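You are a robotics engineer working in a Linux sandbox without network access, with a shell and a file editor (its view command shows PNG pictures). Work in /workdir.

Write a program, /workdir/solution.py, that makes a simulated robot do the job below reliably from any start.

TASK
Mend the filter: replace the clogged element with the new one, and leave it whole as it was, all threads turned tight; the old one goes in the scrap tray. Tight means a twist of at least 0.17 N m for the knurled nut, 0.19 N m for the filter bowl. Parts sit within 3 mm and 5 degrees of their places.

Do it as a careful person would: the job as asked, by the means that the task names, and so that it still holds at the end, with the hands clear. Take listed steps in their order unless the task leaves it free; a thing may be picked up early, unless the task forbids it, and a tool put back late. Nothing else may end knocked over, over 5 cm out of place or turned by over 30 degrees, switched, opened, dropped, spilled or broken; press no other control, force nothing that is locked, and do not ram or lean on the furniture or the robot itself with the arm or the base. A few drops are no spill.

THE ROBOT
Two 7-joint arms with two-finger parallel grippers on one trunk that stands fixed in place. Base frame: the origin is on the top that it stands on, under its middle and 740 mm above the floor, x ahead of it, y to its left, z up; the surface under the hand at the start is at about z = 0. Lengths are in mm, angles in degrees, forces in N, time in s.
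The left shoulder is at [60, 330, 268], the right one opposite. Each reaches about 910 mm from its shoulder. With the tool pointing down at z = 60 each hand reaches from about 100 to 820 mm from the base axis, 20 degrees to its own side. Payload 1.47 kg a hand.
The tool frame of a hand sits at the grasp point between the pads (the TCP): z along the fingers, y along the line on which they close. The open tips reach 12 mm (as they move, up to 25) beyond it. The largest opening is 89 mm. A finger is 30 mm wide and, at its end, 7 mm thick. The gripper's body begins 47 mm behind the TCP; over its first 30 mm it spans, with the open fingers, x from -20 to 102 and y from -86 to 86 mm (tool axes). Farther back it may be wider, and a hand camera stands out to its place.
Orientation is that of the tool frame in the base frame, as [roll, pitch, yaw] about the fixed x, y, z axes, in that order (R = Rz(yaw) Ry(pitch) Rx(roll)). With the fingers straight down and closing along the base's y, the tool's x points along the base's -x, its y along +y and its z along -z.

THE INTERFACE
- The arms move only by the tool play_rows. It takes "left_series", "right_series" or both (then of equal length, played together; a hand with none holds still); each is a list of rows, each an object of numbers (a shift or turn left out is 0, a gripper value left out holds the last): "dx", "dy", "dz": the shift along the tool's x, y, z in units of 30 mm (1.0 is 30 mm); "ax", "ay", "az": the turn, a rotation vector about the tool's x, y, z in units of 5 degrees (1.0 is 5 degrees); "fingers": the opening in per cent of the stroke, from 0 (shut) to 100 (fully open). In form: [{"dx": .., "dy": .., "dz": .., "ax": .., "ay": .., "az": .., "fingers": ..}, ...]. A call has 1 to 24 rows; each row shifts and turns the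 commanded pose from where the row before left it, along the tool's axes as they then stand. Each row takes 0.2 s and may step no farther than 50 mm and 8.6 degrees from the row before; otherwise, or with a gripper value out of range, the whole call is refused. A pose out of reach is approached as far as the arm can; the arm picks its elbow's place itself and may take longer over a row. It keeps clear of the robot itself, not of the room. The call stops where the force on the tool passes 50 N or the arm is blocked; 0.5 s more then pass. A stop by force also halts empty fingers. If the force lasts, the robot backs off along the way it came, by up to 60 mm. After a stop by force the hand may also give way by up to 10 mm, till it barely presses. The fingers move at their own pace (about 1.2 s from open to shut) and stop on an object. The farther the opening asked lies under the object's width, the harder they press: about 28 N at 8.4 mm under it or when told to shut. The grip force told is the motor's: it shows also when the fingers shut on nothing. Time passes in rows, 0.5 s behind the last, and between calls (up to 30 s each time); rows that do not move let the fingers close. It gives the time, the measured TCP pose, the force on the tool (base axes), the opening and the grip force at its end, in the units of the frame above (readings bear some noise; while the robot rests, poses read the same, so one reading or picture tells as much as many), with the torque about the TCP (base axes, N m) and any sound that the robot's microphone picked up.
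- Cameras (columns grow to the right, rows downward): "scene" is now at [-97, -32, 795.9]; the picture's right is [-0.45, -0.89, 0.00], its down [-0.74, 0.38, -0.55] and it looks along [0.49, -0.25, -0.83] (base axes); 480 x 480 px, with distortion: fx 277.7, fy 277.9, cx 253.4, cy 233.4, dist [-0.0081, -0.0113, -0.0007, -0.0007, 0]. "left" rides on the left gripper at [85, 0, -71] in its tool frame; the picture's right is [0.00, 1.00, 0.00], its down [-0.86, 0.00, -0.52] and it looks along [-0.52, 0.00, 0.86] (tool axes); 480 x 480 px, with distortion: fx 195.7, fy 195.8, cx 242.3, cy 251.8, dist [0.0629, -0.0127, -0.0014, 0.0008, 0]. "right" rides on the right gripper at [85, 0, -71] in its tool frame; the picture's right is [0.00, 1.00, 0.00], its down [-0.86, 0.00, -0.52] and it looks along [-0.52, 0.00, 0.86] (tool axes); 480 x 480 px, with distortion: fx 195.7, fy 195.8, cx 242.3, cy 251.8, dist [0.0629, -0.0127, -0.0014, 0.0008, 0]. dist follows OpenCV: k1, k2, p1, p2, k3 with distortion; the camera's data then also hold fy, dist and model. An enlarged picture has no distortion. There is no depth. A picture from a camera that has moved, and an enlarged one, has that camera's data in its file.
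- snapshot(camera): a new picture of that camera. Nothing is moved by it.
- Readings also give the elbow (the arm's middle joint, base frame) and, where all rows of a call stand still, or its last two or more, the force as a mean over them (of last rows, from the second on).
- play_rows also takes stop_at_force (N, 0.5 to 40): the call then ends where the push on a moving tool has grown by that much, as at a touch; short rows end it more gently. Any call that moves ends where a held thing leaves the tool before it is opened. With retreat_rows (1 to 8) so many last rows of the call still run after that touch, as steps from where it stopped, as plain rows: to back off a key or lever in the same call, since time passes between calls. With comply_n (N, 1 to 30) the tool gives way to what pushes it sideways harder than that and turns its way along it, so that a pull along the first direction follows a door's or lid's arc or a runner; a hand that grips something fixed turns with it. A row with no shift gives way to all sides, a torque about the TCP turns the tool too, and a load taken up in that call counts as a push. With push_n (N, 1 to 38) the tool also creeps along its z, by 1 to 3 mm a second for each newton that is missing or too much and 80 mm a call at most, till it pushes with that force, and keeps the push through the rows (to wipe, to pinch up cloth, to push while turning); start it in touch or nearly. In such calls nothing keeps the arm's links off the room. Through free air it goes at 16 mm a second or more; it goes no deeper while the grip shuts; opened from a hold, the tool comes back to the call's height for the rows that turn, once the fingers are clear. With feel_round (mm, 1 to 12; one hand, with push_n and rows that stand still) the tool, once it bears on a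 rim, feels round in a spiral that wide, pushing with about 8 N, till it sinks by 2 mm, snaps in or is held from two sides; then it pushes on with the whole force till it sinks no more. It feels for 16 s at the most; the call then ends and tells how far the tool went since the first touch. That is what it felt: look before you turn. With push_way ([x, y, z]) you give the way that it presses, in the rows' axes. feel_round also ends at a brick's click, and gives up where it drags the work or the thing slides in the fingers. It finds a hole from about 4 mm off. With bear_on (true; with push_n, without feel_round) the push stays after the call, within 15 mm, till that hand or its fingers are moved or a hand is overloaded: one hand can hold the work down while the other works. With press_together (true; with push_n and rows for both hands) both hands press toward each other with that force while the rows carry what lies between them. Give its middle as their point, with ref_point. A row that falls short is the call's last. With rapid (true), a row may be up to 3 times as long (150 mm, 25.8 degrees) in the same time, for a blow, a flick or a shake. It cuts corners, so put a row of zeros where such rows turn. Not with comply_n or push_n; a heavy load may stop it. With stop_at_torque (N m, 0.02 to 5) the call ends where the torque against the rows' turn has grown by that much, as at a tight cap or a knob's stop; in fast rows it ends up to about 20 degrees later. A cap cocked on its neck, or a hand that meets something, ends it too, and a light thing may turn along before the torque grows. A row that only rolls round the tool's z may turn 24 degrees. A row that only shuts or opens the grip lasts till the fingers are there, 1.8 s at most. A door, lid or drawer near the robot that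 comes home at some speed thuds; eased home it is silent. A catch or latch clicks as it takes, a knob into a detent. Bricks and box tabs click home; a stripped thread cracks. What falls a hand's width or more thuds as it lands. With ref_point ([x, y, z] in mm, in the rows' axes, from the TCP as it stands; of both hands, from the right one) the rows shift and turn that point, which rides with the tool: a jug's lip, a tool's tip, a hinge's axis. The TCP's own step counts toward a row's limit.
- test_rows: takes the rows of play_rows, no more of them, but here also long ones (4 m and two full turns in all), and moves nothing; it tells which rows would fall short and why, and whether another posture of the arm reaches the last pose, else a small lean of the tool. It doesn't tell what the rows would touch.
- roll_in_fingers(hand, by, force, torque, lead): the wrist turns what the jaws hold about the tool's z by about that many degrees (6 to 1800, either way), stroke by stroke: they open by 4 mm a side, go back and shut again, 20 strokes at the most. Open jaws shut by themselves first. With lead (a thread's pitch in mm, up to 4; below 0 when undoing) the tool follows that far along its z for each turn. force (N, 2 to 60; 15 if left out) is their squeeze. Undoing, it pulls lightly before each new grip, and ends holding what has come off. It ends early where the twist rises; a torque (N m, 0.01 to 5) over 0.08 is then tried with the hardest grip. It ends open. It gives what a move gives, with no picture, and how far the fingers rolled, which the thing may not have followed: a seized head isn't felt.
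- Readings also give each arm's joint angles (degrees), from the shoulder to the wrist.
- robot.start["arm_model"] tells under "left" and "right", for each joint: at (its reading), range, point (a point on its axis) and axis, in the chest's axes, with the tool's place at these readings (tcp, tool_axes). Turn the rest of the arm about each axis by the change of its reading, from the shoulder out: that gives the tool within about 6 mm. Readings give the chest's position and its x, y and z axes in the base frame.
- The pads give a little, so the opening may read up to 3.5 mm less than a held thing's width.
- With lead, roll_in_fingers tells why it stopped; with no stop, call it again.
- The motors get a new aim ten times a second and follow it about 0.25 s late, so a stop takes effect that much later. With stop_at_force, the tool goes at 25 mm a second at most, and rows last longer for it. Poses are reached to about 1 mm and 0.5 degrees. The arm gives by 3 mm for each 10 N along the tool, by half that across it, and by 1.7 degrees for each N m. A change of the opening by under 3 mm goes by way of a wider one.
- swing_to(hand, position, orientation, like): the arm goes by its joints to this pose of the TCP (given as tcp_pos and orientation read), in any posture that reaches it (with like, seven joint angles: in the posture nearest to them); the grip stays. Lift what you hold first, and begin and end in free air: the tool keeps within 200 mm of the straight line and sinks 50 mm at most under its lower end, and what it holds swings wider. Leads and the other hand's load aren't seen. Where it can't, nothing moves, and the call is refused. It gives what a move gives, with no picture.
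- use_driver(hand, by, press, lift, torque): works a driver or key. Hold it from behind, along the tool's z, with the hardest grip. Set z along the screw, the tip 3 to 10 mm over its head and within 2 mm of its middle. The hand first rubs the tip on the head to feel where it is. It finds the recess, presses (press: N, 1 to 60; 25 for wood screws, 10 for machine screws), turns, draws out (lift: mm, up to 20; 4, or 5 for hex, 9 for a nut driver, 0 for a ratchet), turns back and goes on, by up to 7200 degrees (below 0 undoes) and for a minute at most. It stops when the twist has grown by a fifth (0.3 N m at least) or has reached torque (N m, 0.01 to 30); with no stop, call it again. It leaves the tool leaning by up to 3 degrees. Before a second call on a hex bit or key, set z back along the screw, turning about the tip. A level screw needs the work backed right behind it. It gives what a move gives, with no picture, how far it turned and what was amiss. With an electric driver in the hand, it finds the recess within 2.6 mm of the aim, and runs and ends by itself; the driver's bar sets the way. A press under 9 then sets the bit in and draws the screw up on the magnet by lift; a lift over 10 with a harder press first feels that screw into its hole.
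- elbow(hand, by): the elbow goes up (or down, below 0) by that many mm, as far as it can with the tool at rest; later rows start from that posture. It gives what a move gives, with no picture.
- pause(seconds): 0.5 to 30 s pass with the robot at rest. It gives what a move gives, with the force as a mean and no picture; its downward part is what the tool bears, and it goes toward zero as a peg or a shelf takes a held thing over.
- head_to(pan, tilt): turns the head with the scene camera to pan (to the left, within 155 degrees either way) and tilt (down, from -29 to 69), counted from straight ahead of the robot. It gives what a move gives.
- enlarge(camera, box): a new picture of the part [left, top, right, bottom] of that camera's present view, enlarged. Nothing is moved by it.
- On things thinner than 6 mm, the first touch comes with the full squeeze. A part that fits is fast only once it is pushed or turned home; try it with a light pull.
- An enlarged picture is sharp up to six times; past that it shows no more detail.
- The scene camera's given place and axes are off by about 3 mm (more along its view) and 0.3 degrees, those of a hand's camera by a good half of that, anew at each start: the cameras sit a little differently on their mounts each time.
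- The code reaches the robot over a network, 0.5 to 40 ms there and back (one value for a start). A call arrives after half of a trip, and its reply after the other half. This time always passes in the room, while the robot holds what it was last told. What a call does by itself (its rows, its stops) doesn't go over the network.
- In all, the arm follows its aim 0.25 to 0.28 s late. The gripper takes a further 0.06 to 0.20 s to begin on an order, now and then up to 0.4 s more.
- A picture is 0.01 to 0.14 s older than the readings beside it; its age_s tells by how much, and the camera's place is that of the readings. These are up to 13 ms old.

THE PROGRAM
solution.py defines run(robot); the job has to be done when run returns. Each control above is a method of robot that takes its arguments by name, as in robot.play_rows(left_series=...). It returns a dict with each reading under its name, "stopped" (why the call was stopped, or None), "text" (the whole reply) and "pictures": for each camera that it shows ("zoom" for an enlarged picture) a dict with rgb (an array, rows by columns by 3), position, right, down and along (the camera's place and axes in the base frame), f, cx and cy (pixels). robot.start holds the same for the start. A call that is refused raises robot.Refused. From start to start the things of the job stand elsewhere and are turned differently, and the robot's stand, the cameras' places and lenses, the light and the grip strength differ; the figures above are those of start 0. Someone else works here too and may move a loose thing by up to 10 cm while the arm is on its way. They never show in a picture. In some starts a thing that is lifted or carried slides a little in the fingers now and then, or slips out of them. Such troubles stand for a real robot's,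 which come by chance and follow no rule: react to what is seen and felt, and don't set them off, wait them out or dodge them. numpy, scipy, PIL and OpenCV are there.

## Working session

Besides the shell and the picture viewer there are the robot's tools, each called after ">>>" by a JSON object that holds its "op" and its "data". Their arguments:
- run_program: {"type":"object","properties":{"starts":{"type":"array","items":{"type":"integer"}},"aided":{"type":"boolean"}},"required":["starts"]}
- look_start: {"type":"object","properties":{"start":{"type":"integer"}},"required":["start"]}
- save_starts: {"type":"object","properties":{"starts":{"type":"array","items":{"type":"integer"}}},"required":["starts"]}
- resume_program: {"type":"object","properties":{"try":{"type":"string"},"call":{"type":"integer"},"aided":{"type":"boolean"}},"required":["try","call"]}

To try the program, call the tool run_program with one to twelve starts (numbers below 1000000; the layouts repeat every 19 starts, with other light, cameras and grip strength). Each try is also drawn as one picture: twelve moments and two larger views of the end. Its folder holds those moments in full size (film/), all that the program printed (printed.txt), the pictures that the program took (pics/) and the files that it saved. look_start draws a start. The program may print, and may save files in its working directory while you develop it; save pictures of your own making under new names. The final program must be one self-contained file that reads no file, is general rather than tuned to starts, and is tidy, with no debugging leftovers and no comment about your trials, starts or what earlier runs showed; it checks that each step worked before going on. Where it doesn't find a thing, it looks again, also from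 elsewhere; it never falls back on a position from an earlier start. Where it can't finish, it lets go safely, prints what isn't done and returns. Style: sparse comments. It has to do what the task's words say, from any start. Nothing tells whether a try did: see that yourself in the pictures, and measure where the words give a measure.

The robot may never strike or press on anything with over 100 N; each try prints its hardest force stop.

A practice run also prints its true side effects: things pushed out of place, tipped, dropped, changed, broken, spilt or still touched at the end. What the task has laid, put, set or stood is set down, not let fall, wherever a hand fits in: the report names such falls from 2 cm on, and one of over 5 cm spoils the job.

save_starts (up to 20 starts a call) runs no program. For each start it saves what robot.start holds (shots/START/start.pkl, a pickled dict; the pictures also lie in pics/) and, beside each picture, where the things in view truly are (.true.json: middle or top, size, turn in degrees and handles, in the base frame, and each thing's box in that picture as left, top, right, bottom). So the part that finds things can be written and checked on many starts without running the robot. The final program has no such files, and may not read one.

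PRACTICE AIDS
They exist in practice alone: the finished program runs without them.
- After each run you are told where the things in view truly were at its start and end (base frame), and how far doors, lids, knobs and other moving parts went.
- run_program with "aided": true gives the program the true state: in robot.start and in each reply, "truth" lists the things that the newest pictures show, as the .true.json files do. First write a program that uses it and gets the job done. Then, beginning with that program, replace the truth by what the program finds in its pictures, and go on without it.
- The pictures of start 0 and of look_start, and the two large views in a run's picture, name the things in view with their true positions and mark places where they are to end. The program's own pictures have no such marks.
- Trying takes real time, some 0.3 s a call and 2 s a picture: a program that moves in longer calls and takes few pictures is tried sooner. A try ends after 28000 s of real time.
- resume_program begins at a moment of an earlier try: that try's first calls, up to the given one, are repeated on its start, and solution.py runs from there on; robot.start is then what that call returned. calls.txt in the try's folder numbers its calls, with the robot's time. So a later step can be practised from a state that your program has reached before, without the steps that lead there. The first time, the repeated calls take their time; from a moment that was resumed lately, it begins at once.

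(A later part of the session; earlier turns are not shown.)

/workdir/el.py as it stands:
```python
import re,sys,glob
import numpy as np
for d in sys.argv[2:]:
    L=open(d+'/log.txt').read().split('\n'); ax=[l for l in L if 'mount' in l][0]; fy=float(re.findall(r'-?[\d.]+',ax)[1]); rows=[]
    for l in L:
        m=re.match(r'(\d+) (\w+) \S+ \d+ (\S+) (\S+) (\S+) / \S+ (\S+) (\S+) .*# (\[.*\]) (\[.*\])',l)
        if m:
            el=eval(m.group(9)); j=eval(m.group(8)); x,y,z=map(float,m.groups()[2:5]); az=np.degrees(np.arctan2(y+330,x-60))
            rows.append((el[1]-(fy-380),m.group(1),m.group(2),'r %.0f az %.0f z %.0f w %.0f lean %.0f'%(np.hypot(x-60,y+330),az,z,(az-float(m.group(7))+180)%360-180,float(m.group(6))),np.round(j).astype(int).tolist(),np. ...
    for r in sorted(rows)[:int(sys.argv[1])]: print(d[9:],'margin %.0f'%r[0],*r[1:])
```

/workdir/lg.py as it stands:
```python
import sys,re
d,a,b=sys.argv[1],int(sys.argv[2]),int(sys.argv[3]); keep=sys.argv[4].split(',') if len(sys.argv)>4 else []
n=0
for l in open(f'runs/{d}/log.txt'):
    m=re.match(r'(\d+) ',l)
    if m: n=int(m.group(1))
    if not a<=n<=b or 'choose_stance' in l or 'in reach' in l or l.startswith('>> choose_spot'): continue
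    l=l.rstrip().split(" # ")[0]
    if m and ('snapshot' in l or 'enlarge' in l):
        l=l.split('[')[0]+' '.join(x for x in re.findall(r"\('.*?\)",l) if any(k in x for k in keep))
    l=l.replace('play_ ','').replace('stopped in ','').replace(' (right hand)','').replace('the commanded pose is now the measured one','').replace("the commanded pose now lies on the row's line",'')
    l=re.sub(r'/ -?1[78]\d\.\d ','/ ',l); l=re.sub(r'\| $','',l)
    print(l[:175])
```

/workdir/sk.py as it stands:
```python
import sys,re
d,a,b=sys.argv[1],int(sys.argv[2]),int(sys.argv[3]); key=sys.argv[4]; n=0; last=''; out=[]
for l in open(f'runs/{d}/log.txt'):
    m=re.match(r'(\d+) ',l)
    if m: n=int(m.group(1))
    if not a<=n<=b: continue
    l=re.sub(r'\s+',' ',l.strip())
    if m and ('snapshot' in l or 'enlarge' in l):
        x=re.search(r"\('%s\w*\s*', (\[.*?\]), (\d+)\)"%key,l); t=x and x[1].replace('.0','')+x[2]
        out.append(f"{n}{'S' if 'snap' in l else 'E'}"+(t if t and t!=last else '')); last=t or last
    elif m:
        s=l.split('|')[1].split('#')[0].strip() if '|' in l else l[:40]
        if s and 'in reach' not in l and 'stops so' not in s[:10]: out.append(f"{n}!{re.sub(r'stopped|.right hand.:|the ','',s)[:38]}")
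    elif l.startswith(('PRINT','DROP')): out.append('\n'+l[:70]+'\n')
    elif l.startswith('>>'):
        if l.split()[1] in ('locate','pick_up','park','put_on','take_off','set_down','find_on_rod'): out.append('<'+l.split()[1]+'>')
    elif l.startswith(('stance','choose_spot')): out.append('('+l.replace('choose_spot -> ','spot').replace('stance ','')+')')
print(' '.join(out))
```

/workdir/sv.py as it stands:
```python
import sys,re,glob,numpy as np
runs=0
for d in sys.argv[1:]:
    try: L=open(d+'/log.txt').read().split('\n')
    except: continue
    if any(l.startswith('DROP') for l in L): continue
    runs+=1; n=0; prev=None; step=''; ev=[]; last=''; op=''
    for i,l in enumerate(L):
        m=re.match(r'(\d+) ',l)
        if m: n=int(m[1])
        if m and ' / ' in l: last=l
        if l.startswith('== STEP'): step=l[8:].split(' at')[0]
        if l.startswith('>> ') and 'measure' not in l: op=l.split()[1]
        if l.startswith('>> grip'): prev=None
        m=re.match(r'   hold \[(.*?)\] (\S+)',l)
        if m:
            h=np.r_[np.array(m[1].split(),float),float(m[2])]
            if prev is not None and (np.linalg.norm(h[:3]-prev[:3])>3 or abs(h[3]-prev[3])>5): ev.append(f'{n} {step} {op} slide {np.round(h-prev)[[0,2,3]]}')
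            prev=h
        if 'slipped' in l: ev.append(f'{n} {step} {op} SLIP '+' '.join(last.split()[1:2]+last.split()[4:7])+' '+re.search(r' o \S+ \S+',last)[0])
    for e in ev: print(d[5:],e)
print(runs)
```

>>> {"op": "run_program", "data": {"starts": [213,214,217,221,223,225,208,200,220,8], "aided": true}}

```text
start 213: the program ran to its end; ended at 756 s after 498 calls; force stops 0; side effects: none; picture: runs/044_start213/film.png
truly, at the start (base frame, mm): new element middle [264.0, -64.0, 25.0], turned -146.0 degrees; blue end disc middle [335.0, -205.0, 89.0], turned -90.0 degrees; knurled nut middle [335.0, -205.0, 101.0], turned -90.0 degrees; filter bowl middle [335.0, -205.0, 77.0], turned -90.0 degrees; clogged element middle [335.0, -205.0, 59.0], turned -90.0 degrees; scrap tray top [325.0, -395.0, 4.0], turned -90.0 degrees; scrap tray middle [325.0, -395.0, 15.0], turned -90.0 degrees; leaflet middle [511.0, -258.0, 133.0], turned -88.0 degrees; yellow plug middle [367.0, 199.0, 6.0], turned -180.0 degrees
truly, at the end (base frame, mm): new element middle [336.0, -205.0, 59.0], turned 152.0 degrees; blue end disc middle [336.0, -205.0, 88.0], turned -125.0 degrees; knurled nut middle [335.0, -205.0, 100.0], turned -33.0 degrees; filter bowl middle [335.0, -205.0, 77.0], turned -19.0 degrees; clogged element middle [326.0, -394.0, 29.0], turned -108.0 degrees; scrap tray top [325.0, -395.0, 4.0], turned -90.0 degrees; leaflet middle [511.0, -258.0, 133.0], turned -88.0 degrees; scrap tray middle [325.0, -395.0, 15.0], turned -90.0 degrees; blue plug middle [331.0, 299.0, 7.0], turned -180.0 degrees; wiring chart middle [624.0, 465.0, 133.0], turned -90.0 degrees; purple plug middle [296.0, 251.0, 7.0], turned -180.0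 degrees; yellow plug middle [367.0, 199.0, 6.0], turned -180.0 degrees; red plug middle [262.0, 281.0, 6.0], turned 180.0 degrees
retries 0 ['The filter is mended.'] t 756.4 n 498 el -338.3 cpu 63

start 214: the program ran to its end; ended at 747 s after 489 calls; force stops 0; side effects: none; picture: runs/044_start214/film.png
truly, at the start (base frame, mm): new element middle [192.0, -104.0, 25.0], turned -103.0 degrees; blue end disc middle [285.0, -155.0, 89.0], turned -90.0 degrees; knurled nut middle [285.0, -155.0, 101.0], turned -90.0 degrees; filter bowl middle [285.0, -155.0, 77.0], turned -90.0 degrees; clogged element middle [285.0, -155.0, 59.0], turned -90.0 degrees; scrap tray top [275.0, -345.0, 4.0], turned -90.0 degrees; scrap tray middle [275.0, -345.0, 15.0], turned -90.0 degrees; leaflet middle [516.0, -230.0, 133.0], turned -102.0 degrees
truly, at the end (base frame, mm): new element middle [285.0, -155.0, 59.0], turned -75.0 degrees; blue end disc middle [285.0, -156.0, 88.0], turned -81.0 degrees; knurled nut middle [285.0, -155.0, 100.0], turned -21.0 degrees; filter bowl middle [285.0, -155.0, 77.0], turned -6.0 degrees; clogged element middle [279.0, -345.0, 29.0], turned -126.0 degrees; scrap tray top [275.0, -345.0, 4.0], turned -90.0 degrees; leaflet middle [516.0, -230.0, 133.0], turned -102.0 degrees; scrap tray middle [275.0, -345.0, 15.0], turned -90.0 degrees; wiring chart middle [574.0, 515.0, 133.0], turned -90.0 degrees; yellow plug middle [317.0, 249.0, 6.0], turned -180.0 degrees; blue plug middle [281.0, 349.0, 7.0], turned -180.0 degrees
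retries 0 ['The filter is mended.'] t 747.3 n 489 el -377.6 cpu 53

start 217: the program ran to its end; ended at 723 s after 481 calls; force stops 0; side effects: none; picture: runs/044_start217/film.png
truly, at the start (base frame, mm): new element middle [376.0, -77.0, 25.0], turned 7.0 degrees; blue end disc middle [335.0, -155.0, 89.0], turned -90.0 degrees; knurled nut middle [335.0, -155.0, 101.0], turned -90.0 degrees; filter bowl middle [335.0, -155.0, 77.0], turned -90.0 degrees; clogged element middle [335.0, -155.0, 59.0], turned -90.0 degrees; scrap tray top [325.0, -345.0, 4.0], turned -90.0 degrees; leaflet middle [577.0, -97.0, 133.0], turned -89.0 degrees; scrap tray middle [325.0, -345.0, 15.0], turned -90.0 degrees; yellow plug middle [367.0, 249.0, 6.0], turned -180.0 degrees
truly, at the end (base frame, mm): new element middle [335.0, -155.0, 59.0], turned -10.0 degrees; blue end disc middle [335.0, -156.0, 88.0], turned -89.0 degrees; knurled nut middle [335.0, -155.0, 100.0], turned 31.0 degrees; filter bowl middle [335.0, -155.0, 77.0], turned -12.0 degrees; clogged element middle [326.0, -345.0, 29.0], turned -125.0 degrees; scrap tray top [325.0, -345.0, 4.0], turned -90.0 degrees; leaflet middle [577.0, -97.0, 133.0], turned -89.0 degrees; scrap tray middle [325.0, -345.0, 15.0], turned -90.0 degrees; blue plug middle [331.0, 349.0, 7.0], turned -180.0 degrees; yellow plug middle [367.0, 249.0, 6.0], turned -180.0 degrees; purple plug middle [296.0, 301.0, 7.0], turned -180.0 degrees; red plug middle [262.0, 331.0, 6.0], turned 180.0 degrees
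retries 0 ['The filter is mended.'] t 722.6 n 481 el -370.1 cpu 43

start 221: the program ran to its end; ended at 775 s after 511 calls; force stops 0; side effects: none; picture: runs/044_start221/film.png
truly, at the start (base frame, mm): new element middle [311.0, -62.0, 25.0], turned 92.0 degrees; blue end disc middle [335.0, -305.0, 89.0], turned -90.0 degrees; knurled nut middle [335.0, -305.0, 101.0], turned -90.0 degrees; filter bowl middle [335.0, -305.0, 77.0], turned -90.0 degrees; clogged element middle [335.0, -305.0, 59.0], turned -90.0 degrees; scrap tray top [325.0, -495.0, 4.0], turned -90.0 degrees; leaflet middle [555.0, -328.0, 133.0], turned -77.0 degrees; scrap tray middle [325.0, -495.0, 15.0], turned -90.0 degrees; yellow plug middle [367.0, 99.0, 6.0], turned -180.0 degrees; green plug middle [227.0, 121.0, 6.0], turned 180.0 degrees; purple plug middle [296.0, 151.0, 7.0], turned -180.0 degrees; red plug middle [262.0, 181.0, 6.0], turned 180.0 degrees
truly, at the end (base frame, mm): new element middle [336.0, -305.0, 59.0], turned 49.0 degrees; blue end disc middle [335.0, -305.0, 88.0], turned -90.0 degrees; knurled nut middle [335.0, -305.0, 100.0], turned -53.0 degrees; filter bowl middle [335.0, -305.0, 77.0], turned -12.0 degrees; clogged element middle [326.0, -495.0, 29.0], turned -97.0 degrees; scrap tray top [325.0, -495.0, 4.0], turned -90.0 degrees; leaflet middle [555.0, -328.0, 133.0], turned -77.0 degrees; scrap tray middle [325.0, -495.0, 15.0], turned -90.0 degrees; wiring chart middle [624.0, 365.0, 133.0], turned -90.0 degrees; blue plug middle [331.0, 199.0, 7.0], turned -180.0 degrees
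retries 1 ['The filter is mended.'] t 774.5 n 511 el -349.6 cpu 61

start 223: the program ran to its end; ended at 711 s after 482 calls; force stops 0; side effects: none; picture: runs/044_start223/film.png
truly, at the start (base frame, mm): new element middle [360.0, -105.0, 25.0], turned 48.0 degrees; blue end disc middle [335.0, -205.0, 89.0], turned -90.0 degrees; knurled nut middle [335.0, -205.0, 101.0], turned -90.0 degrees; filter bowl middle [335.0, -205.0, 77.0], turned -90.0 degrees; clogged element middle [335.0, -205.0, 59.0], turned -90.0 degrees; scrap tray top [325.0, -395.0, 4.0], turned -90.0 degrees; scrap tray middle [325.0, -395.0, 15.0], turned -90.0 degrees; leaflet middle [551.0, -261.0, 133.0], turned -92.0 degrees; yellow plug middle [367.0, 199.0, 6.0], turned -180.0 degrees
truly, at the end (base frame, mm): new element middle [335.0, -204.0, 59.0], turned 26.0 degrees; blue end disc middle [335.0, -206.0, 88.0], turned -91.0 degrees; knurled nut middle [335.0, -205.0, 100.0], turned -6.0 degrees; filter bowl middle [335.0, -205.0, 77.0], turned -13.0 degrees; clogged element middle [325.0, -396.0, 29.0], turned -109.0 degrees; scrap tray top [325.0, -395.0, 4.0], turned -90.0 degrees; leaflet middle [551.0, -261.0, 133.0], turned -92.0 degrees; scrap tray middle [325.0, -395.0, 15.0], turned -90.0 degrees; blue plug middle [331.0, 299.0, 7.0], turned -180.0 degrees; wiring chart middle [624.0, 465.0, 133.0], turned -90.0 degrees; purple plug middle [296.0, 251.0, 7.0], turned -180.0 degrees; yellow plug middle [367.0, 199.0, 6.0], turned -180.0 degrees; red plug middle [262.0, 281.0, 6.0], turned 180.0 degrees
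retries 0 ['The filter is mended.'] t 710.8 n 482 el -347.9 cpu 50

start 225: the program ran to its end; ended at 808 s after 512 calls; force stops 0; side effects: none; picture: runs/044_start225/film.png
truly, at the start (base frame, mm): new element middle [240.0, -38.0, 25.0], turned -85.0 degrees; blue end disc middle [285.0, -155.0, 89.0], turned -90.0 degrees; knurled nut middle [285.0, -155.0, 101.0], turned -90.0 degrees; filter bowl middle [285.0, -155.0, 77.0], turned -90.0 degrees; clogged element middle [285.0, -155.0, 59.0], turned -90.0 degrees; scrap tray top [275.0, -345.0, 4.0], turned -90.0 degrees; scrap tray middle [275.0, -345.0, 15.0], turned -90.0 degrees; leaflet middle [529.0, -76.0, 133.0], turned -94.0 degrees
truly, at the end (base frame, mm): new element middle [285.0, -155.0, 59.0], turned -156.0 degrees; blue end disc middle [284.0, -155.0, 88.0], turned -132.0 degrees; knurled nut middle [285.0, -155.0, 100.0], turned -15.0 degrees; filter bowl middle [285.0, -155.0, 77.0], turned -6.0 degrees; clogged element middle [278.0, -344.0, 29.0], turned -131.0 degrees; scrap tray top [275.0, -345.0, 4.0], turned -90.0 degrees; leaflet middle [529.0, -76.0, 133.0], turned -94.0 degrees; scrap tray middle [275.0, -345.0, 15.0], turned -90.0 degrees; wiring chart middle [574.0, 515.0, 133.0], turned -90.0 degrees; yellow plug middle [317.0, 249.0, 6.0], turned -180.0 degrees; blue plug middle [281.0, 349.0, 7.0], turned -180.0 degrees
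retries 1 ['The filter is mended.'] t 807.6 n 512 el -374.8 cpu 112

start 208: the program ran to its end; ended at 751 s after 485 calls; force stops 0; side effects: none; picture: runs/044_start208/film.png
truly, at the start (base frame, mm): new element middle [107.0, -35.0, 25.0], turned 30.0 degrees; blue end disc middle [235.0, -155.0, 89.0], turned -90.0 degrees; knurled nut middle [235.0, -155.0, 101.0], turned -90.0 degrees; filter bowl middle [235.0, -155.0, 77.0], turned -90.0 degrees; clogged element middle [235.0, -155.0, 59.0], turned -90.0 degrees; scrap tray top [225.0, -345.0, 4.0], turned -90.0 degrees; leaflet middle [453.0, -253.0, 133.0], turned -79.0 degrees; scrap tray middle [225.0, -345.0, 15.0], turned -90.0 degrees; yellow plug middle [267.0, 249.0, 6.0], turned -180.0 degrees
truly, at the end (base frame, mm): new element middle [235.0, -155.0, 59.0], turned 53.0 degrees; blue end disc middle [235.0, -155.0, 88.0], turned -102.0 degrees; knurled nut middle [235.0, -155.0, 100.0], turned -37.0 degrees; filter bowl middle [235.0, -155.0, 77.0], turned -14.0 degrees; clogged element middle [233.0, -345.0, 29.0], turned -130.0 degrees; scrap tray top [225.0, -345.0, 4.0], turned -90.0 degrees; leaflet middle [453.0, -253.0, 133.0], turned -79.0 degrees; scrap tray middle [225.0, -345.0, 15.0], turned -90.0 degrees; wiring chart middle [524.0, 515.0, 133.0], turned -90.0 degrees; yellow plug middle [267.0, 249.0, 6.0], turned -180.0 degrees
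retries 0 ['The filter is mended.'] t 750.9 n 485 el -407.7 cpu 65

start 200: the program ran to its end; ended at 813 s after 509 calls; force stops 0; side effects: none; picture: runs/044_start200/film.png
truly, at the start (base frame, mm): new element middle [191.0, 5.0, 25.0], turned -139.0 degrees; blue end disc middle [285.0, -155.0, 89.0], turned -90.0 degrees; knurled nut middle [285.0, -155.0, 101.0], turned -90.0 degrees; filter bowl middle [285.0, -155.0, 77.0], turned -90.0 degrees; clogged element middle [285.0, -155.0, 59.0], turned -90.0 degrees; scrap tray top [275.0, -345.0, 4.0], turned -90.0 degrees; leaflet middle [540.0, -142.0, 133.0], turned -92.0 degrees; scrap tray middle [275.0, -345.0, 15.0], turned -90.0 degrees; yellow plug middle [317.0, 249.0, 6.0], turned -180.0 degrees
truly, at the end (base frame, mm): new element middle [285.0, -155.0, 59.0], turned -168.0 degrees; blue end disc middle [284.0, -155.0, 88.0], turned -35.0 degrees; knurled nut middle [285.0, -155.0, 100.0], turned -12.0 degrees; filter bowl middle [285.0, -155.0, 77.0], turned -10.0 degrees; clogged element middle [279.0, -344.0, 29.0], turned -131.0 degrees; scrap tray top [275.0, -345.0, 4.0], turned -90.0 degrees; leaflet middle [540.0, -142.0, 133.0], turned -92.0 degrees; scrap tray middle [275.0, -345.0, 15.0], turned -90.0 degrees; wiring chart middle [574.0, 515.0, 133.0], turned -90.0 degrees; yellow plug middle [317.0, 249.0, 6.0], turned -180.0 degrees; blue plug middle [281.0, 349.0, 7.0], turned -180.0 degrees; purple plug middle [246.0, 301.0, 7.0], turned -180.0 degrees
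retries 1 ['The filter is mended.'] t 813.5 n 509 el -378.1 cpu 130

start 220: the program ran to its end; ended at 810 s after 523 calls; force stops 0; side effects: none; picture: runs/044_start220/film.png
truly, at the start (base frame, mm): new element middle [173.0, -205.0, 25.0], turned 127.0 degrees; blue end disc middle [285.0, -105.0, 89.0], turned -90.0 degrees; knurled nut middle [285.0, -105.0, 101.0], turned -90.0 degrees; filter bowl middle [285.0, -105.0, 77.0], turned -90.0 degrees; clogged element middle [285.0, -105.0, 59.0], turned -90.0 degrees; scrap tray top [275.0, -295.0, 4.0], turned -90.0 degrees; leaflet middle [522.0, -10.0, 133.0], turned -75.0 degrees; scrap tray middle [275.0, -295.0, 15.0], turned -90.0 degrees
truly, at the end (base frame, mm): new element middle [285.0, -106.0, 59.0], turned 147.0 degrees; blue end disc middle [285.0, -105.0, 88.0], turned 54.0 degrees; knurled nut middle [285.0, -105.0, 100.0], turned -28.0 degrees; filter bowl middle [285.0, -105.0, 77.0], turned -11.0 degrees; clogged element middle [280.0, -295.0, 29.0], turned -126.0 degrees; scrap tray top [275.0, -295.0, 4.0], turned -90.0 degrees; leaflet middle [522.0, -10.0, 133.0], turned -75.0 degrees; scrap tray middle [275.0, -295.0, 15.0], turned -90.0 degrees; yellow plug middle [317.0, 299.0, 6.0], turned -180.0 degrees; blue plug middle [281.0, 399.0, 7.0], turned -180.0 degrees
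retries 2 ['The filter is mended.'] t 809.9 n 523 el -349.1 cpu 87

start 8: the program ran to its end; ended at 718 s after 489 calls; force stops 0; side effects: none; picture: runs/044_start8/film.png
truly, at the start (base frame, mm): new element middle [376.0, -77.0, 25.0], turned 7.0 degrees; blue end disc middle [335.0, -155.0, 89.0], turned -90.0 degrees; knurled nut middle [335.0, -155.0, 101.0], turned -90.0 degrees; filter bowl middle [335.0, -155.0, 77.0], turned -90.0 degrees; clogged element middle [335.0, -155.0, 59.0], turned -90.0 degrees; scrap tray top [325.0, -345.0, 4.0], turned -90.0 degrees; leaflet middle [577.0, -97.0, 133.0], turned -89.0 degrees; scrap tray middle [325.0, -345.0, 15.0], turned -90.0 degrees; yellow plug middle [367.0, 249.0, 6.0], turned -180.0 degrees
truly, at the end (base frame, mm): new element middle [336.0, -156.0, 59.0], turned -29.0 degrees; blue end disc middle [335.0, -155.0, 88.0], turned -113.0 degrees; knurled nut middle [335.0, -155.0, 100.0], turned -1.0 degrees; filter bowl middle [335.0, -155.0, 77.0], turned -10.0 degrees; clogged element middle [327.0, -346.0, 29.0], turned -125.0 degrees; scrap tray top [325.0, -345.0, 4.0], turned -90.0 degrees; leaflet middle [577.0, -97.0, 133.0], turned -89.0 degrees; scrap tray middle [325.0, -345.0, 15.0], turned -90.0 degrees; blue plug middle [331.0, 349.0, 7.0], turned -180.0 degrees; yellow plug middle [367.0, 249.0, 6.0], turned -180.0 degrees; purple plug middle [296.0, 301.0, 7.0], turned -180.0 degrees; red plug middle [262.0, 331.0, 6.0], turned 180.0 degrees
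retries 0 ['The filter is mended.'] t 718.0 n 489 el -376.9 cpu 45
```

```bash
cd /workdir; grep -H PRINT runs/044_*/log.txt | grep -v mended | cut -c10-170; python sv.py runs/044_* | cut -c1-140; python el.py 1 runs/044_* | cut -c1-75; cat tq.py | head -20; python tq.py runs/044_* | cut -c1-200
```

```text
start200/log.txt:PRINT Trying again: the part slipped out of the fingers.
start220/log.txt:PRINT Trying again: the new element isn't where it was.
start220/log.txt:PRINT Trying again: the part slipped out of the fingers.
start221/log.txt:PRINT Trying again: the new element isn't where it was.
start225/log.txt:PRINT Trying again: the part slipped out of the fingers.
044_start200 206 ('lay_aside', 'blue end disc') choose_spot SLIP play_ 109.6 74.7 147.9  o 46.8 0.2
044_start213 445 ('fit', 'filter bowl') lower_on slide [-1.  9. -0.]
044_start214 258 ('fit', 'new element') grip slide [-3.  4.  1.]
044_start220 308 ('fit', 'blue end disc') approach SLIP play_ 234.6 -60.3 147.7  o 46.5 0.1
044_start225 208 ('lay_aside', 'blue end disc') approach SLIP play_ 154.9 -45.0 147.9  o 47.6 0.0
10
start200 margin 156 177 play_ r 286 az 38 z 147 w -87 lean 0 [30, -32, 8, 1
start208 margin 128 174 play_ r 246 az 45 z 140 w -87 lean -0 [33, -42, 13,
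start213 margin 246 177 play_ r 302 az 25 z 149 w -87 lean 0 [12, -28, 13, 
start214 margin 158 178 play_ r 286 az 38 z 147 w -87 lean -0 [30, -32, 8, 
start217 margin 165 75 swing r 341 az 80 z 205 w 62 lean 0 [37, -31, 39, 14
start220 margin 136 69 play_ r 318 az 45 z 171 w -87 lean 0 [22, -28, 23, 1
start221 margin 336 79 swing r 254 az 81 z 204 w 66 lean 0 [12, -76, 49, 15
start223 margin 237 76 swing r 296 az 79 z 204 w 64 lean -0 [14, -59, 52, 1
start225 margin 161 205 swing r 259 az 84 z 148 w 62 lean 0 [18, -74, 58, 1
start8 margin 158 77 swing r 341 az 80 z 204 w 62 lean -0 [38, -31, 38, 143
import re,sys
for d in sys.argv[2:]:
    out=[]; on=False; print('\n==',d,end='')
    for l in open(f'runs/{d}/log.txt'):
        if l.startswith('>> screw_on'): on=sys.argv[1] in l
        if l.startswith('>> is_seated'): on=False
        m=re.match(r'(\d+) (play_|pause) (\S+) (\d+) (\S+) (\S+) (\S+) / (\S+) (\S+) (\S+) F (\S+) (\S+) (\S+) Tz (\S+) o (\S+) (\S+)',l)
        if m and on and float(m.group(16))>10:
            if m.group(2)=='play_': out.append(f" |{m.group(10)}{'*' if 'stopped' in l else ''} {m.group(14)}")
            else: out.append(' '+m.group(14))
        elif m and on and not out[-1:]==['\n']: out.append('\n')
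    print(''.join(out))

== runs/044_start208Traceback (most recent call last):
  File "/workdir/tq.py", line 4, in <module>
    for l in open(f'runs/{d}/log.txt'):
             ~~~~^^^^^^^^^^^^^^^^^^^^^
FileNotFoundError: [Errno 2] No such file or directory: 'runs/runs/044_start208/log.txt'
```

```bash
cd /workdir && for x in "200 199 207" "220 300 309" "225 200 209"; do set -- $x; python lg.py 044_start$1 $2 $3 blue | grep -v "^>>\|fit \|stance\|hold" | cut -c1-150; python sk.py 044_start$1 $3 $(($3+45)) blue | cut -c1-500; done
```

```text
199 286.2 1 285.9 -153.7 110.0 / 0.0 27.9 F 1.0 -2.5 0.7 Tz 0.0 o 36.9 27.4 J1 -6.4 el -273.6 
200 enlarge ('blue ', [285.0, -154.0, 89.0], 0)
201 287.6 3 285.2 -154.3 137.9 / 0.0 28.0 F 0.1 0.7 0.0 Tz 0.0 o 36.9 27.7 J1 -5.2 el -276.8 
   choose_spot -> [175.2 105.6   0. ]
202 296.1 2 285.7 -153.4 147.8 / 0.0 28.0 F -0.6 -0.5 0.4 Tz 0.01 o 36.9 28.2 J1 -5.1 el -279.7 
203 swing 297.2 0 256.4 -69.4 147.9 / 0.0 27.4 F 0.0 0.1 -0.4 Tz -0.03 o 36.9 28.5 J1 -1.7 el -281.1 
204 swing 298.5 0 197.4 10.4 148.4 / 0.1 26.3 F 0.2 -0.7 0.7 Tz 0.02 o 36.9 28.2 J1 -0.6 el -282.0 
205 swing 300.1 0 110.0 75.7 148.0 / -0.1 25.4 F 0.1 -0.3 -0.4 Tz -0.01 o 28.7 1.2 J1 35.5 el -302.1 |  heard: thud
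206 301.2 1 109.6 74.7 147.9 / -0.1 25.4 F -0.1 0.1 0.0 Tz 0.03 o 46.8 0.2 J1 35.4 el -301.0 
PRINT Trying again: the part slipped out of the fingers.
== STEP ('lay_aside', 'blue end disc') at call 206
207 302.6 1 109.6 74.7 147.9 / -0.1 25.4 F 0.8 0.0 0.4 Tz -0.01 o 89.0 0.0 J1 35.4 el -301.0 
210S[102, 80, 5]0 211E <pick_up> (w 79 lean 20 cost 157 open 59.0) 217E 221E[102, 81, 5]0 <park> (spot[175.2 -74.4 0. ]) 227S[108, -94, 132]20 (w 10 lean 20 cost 41 open 55.0) <set_down> 231E[174, -75, 133]0 233E[175, -75, 35]0 234! in row 22  force on tool changed by a 235E[175, -75, 5]0 <take_off> (w 10 lean 10 cost 56 open 58.0) 247E
300 437.6 1 175.4 -25.6 58.2 / 0.0 49.3 F 1.1 -0.4 0.5 Tz 0.02 o 58.5 0.1 J1 -4.6 el -268.8 
301 439.5 7 174.7 -25.3 25.9 / 0.0 49.3 F -0.4 -0.1 0.2 Tz -0.01 o 58.5 0.1 J1 -16.6 el -242.7 
302 440.9 1 174.7 -25.8 25.8 / 0.0 49.3 F -0.6 0.0 0.6 Tz 0.02 o 36.5 28.0 J1 -16.5 el -242.7 
303 enlarge ('blue ', [175.0, -25.0, 5.0], 0)
304 442.5 2 174.7 -25.3 45.4 / 0.0 49.3 F 0.4 0.3 -0.6 Tz 0.01 o 36.5 27.9 J1 -8.2 el -259.4 
305 swing 443.7 0 175.8 -26.2 96.9 / 0.0 49.3 F 0.2 -0.1 0.2 Tz 0.02 o 36.5 27.9 J1 6.4 el -297.6 
306 swing 444.8 0 176.0 -26.0 147.8 / 0.0 49.3 F 0.4 0.0 -0.3 Tz -0.01 o 36.5 28.2 J1 6.3 el -303.2 
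307 swing 445.7 0 235.3 -60.8 147.9 / 0.0 42.1 F 0.3 0.7 -0.2 Tz -0.01 o 28.5 1.2 J1 2.7 el -297.0 |  heard: thud
308 447.1 1 234.6 -60.3 147.7 / 0.0 42.1 F -0.4 -0.2 0.3 Tz 0.02 o 46.5 0.1 J1 2.7 el -297.0 
PRINT Trying again: the part slipped out of the fingers.
== STEP ('fit', 'blue end disc') at call 308
309 448.6 1 234.6 -60.3 147.7 / 0.0 42.1 F -0.2 0.8 -0.4 Tz -0.02 o 88.9 0.1 J1 2.7 el -297.0 
311S[228, -72, 5]180 312E <pick_up> (w -89 lean 30 cost 528 open 59.0) 320E 324E[227, -73, 5]180 <put_on> (w 10 lean 30 cost 128 open 55.0) 332E[285, -106, 126]179 334E[285, -106, 116]179 336! in row 16  force on tool changed by a 337E[285, -106, 97]179 338! in row 2  it sank and bears again, or <find_on_rod> 345E[285, -105, 89]180 <locate> 348S 349E <pick_up> (w 10 lean 0 cost 4 open 46.8) 354E
200 280.5 1 284.1 -154.6 109.7 / -0.1 27.8 F -0.2 0.4 0.0 Tz -0.02 o 36.9 26.8 J1 -5.9 el -275.5 
201 enlarge ('blue ', [285.0, -154.0, 89.0], 0)
202 281.9 3 283.9 -154.5 137.9 / -0.1 27.9 F -0.4 0.0 1.0 Tz 0.01 o 36.9 27.0 J1 -4.8 el -278.7 
   choose_spot -> [154.4 -45.5   0. ]
203 287.6 2 283.3 -155.7 147.3 / -0.1 27.8 F -0.8 0.1 -0.6 Tz -0.03 o 36.9 26.9 J1 -4.6 el -280.4 
204 swing 288.7 0 192.0 -92.1 147.9 / -0.1 25.1 F 0.2 0.4 -0.8 Tz -0.03 o 36.9 26.7 J1 3.3 el -302.2 
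205 swing 289.8 0 87.2 -72.1 147.6 / 0.1 22.0 F 0.3 -0.1 -0.8 Tz 0.02 o 36.9 26.9 J1 17.9 el -374.8 
206 snapshot ('blue ', [88.0, -72.0, 126.0], 0)
207 swing 295.6 0 155.0 -45.0 147.9 / -0.1 1.7 F -0.7 -0.6 0.5 Tz 0.0 o 0.0 22.5 J1 3.4 el -296.4 | stopped: the held thing left the tool;  heard: thu
208 297.2 1 154.9 -45.0 147.9 / -0.1 1.7 F -0.9 0.2 -0.3 Tz 0.0 o 47.6 0.0 J1 3.4 el -296.4 
PRINT Trying again: the part slipped out of the fingers.
== STEP ('lay_aside', 'blue end disc') at call 208
209 298.5 1 154.9 -45.0 147.8 / -0.1 1.7 F -0.5 0.5 0.6 Tz 0.02 o 88.8 0.1 J1 3.4 el -296.4 
211S[100, -67, 5]0 212E <pick_up> (w 39 lean 20 cost 72 open 59.0) 218E 222E[100, -66, 5]0 <park> (spot[154.4 -45.5 0. ]) 228S[90, -71, 133]20 (w 89 lean 20 cost 51 open 55.0) <set_down> 232E[154, -45, 133]0 234E[154, -46, 35]0 235! in row 22  force on tool changed by a 236E[155, -45, 5]0 <take_off> (w 10 lean 10 cost 56 open 58.0) 247E[156, -44, 5]0 253S
```

```bash
cd /workdir && ls && cat mk.sh && wc -l src/*.py
```

```text
__pycache__
bm.py
cam.py
dr.py
dv.py
e1.py
e10.py
e2.py
e3.py
e4.py
e5.py
e6.py
e7.py
e8.py
e9.py
ed.py
el.py
exp.py
holds.py
hv.py
hw.py
k2.py
k3.py
k4.py
k5.py
k6.py
k7.py
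kin.py
lg.py
lib0.py
mk.sh
mont.py
ortho.py
pics
pleats.pkl
pm.py
post.py
resume_head.py
rs.sh
runs
ser.py
shots
shots_of.py
sk.py
sl.sh
solution.py
solution_015.py
sp.py
sq.py
src
src_015
src_034
src_043
st.py
st2.py
start0
sv.py
t1.py
t10.py
t11.py
t2.py
t3.py
t4.py
t5.py
t6.py
t7.py
t8.py
t9.py
tq.py
truths.py
turns.py
#!/bin/bash
cd /workdir
if [ "$1" = final ]; then cat src/a_vision.py src/b_arm.py src/c_job.py > solution.py; else cat src/a_vision.py src/b_arm.py src/c_job.py src/z_debug.py > solution.py; fi
python -m py_compile solution.py && wc -l solution.py
  427 src/a_vision.py
  257 src/b_arm.py
  655 src/c_job.py
   35 src/x_drop.py
   21 src/x_lay.py
   19 src/x_place.py
   38 src/x_resume.py
   23 src/x_slip.py
   84 src/z_debug.py
 1559 total
```

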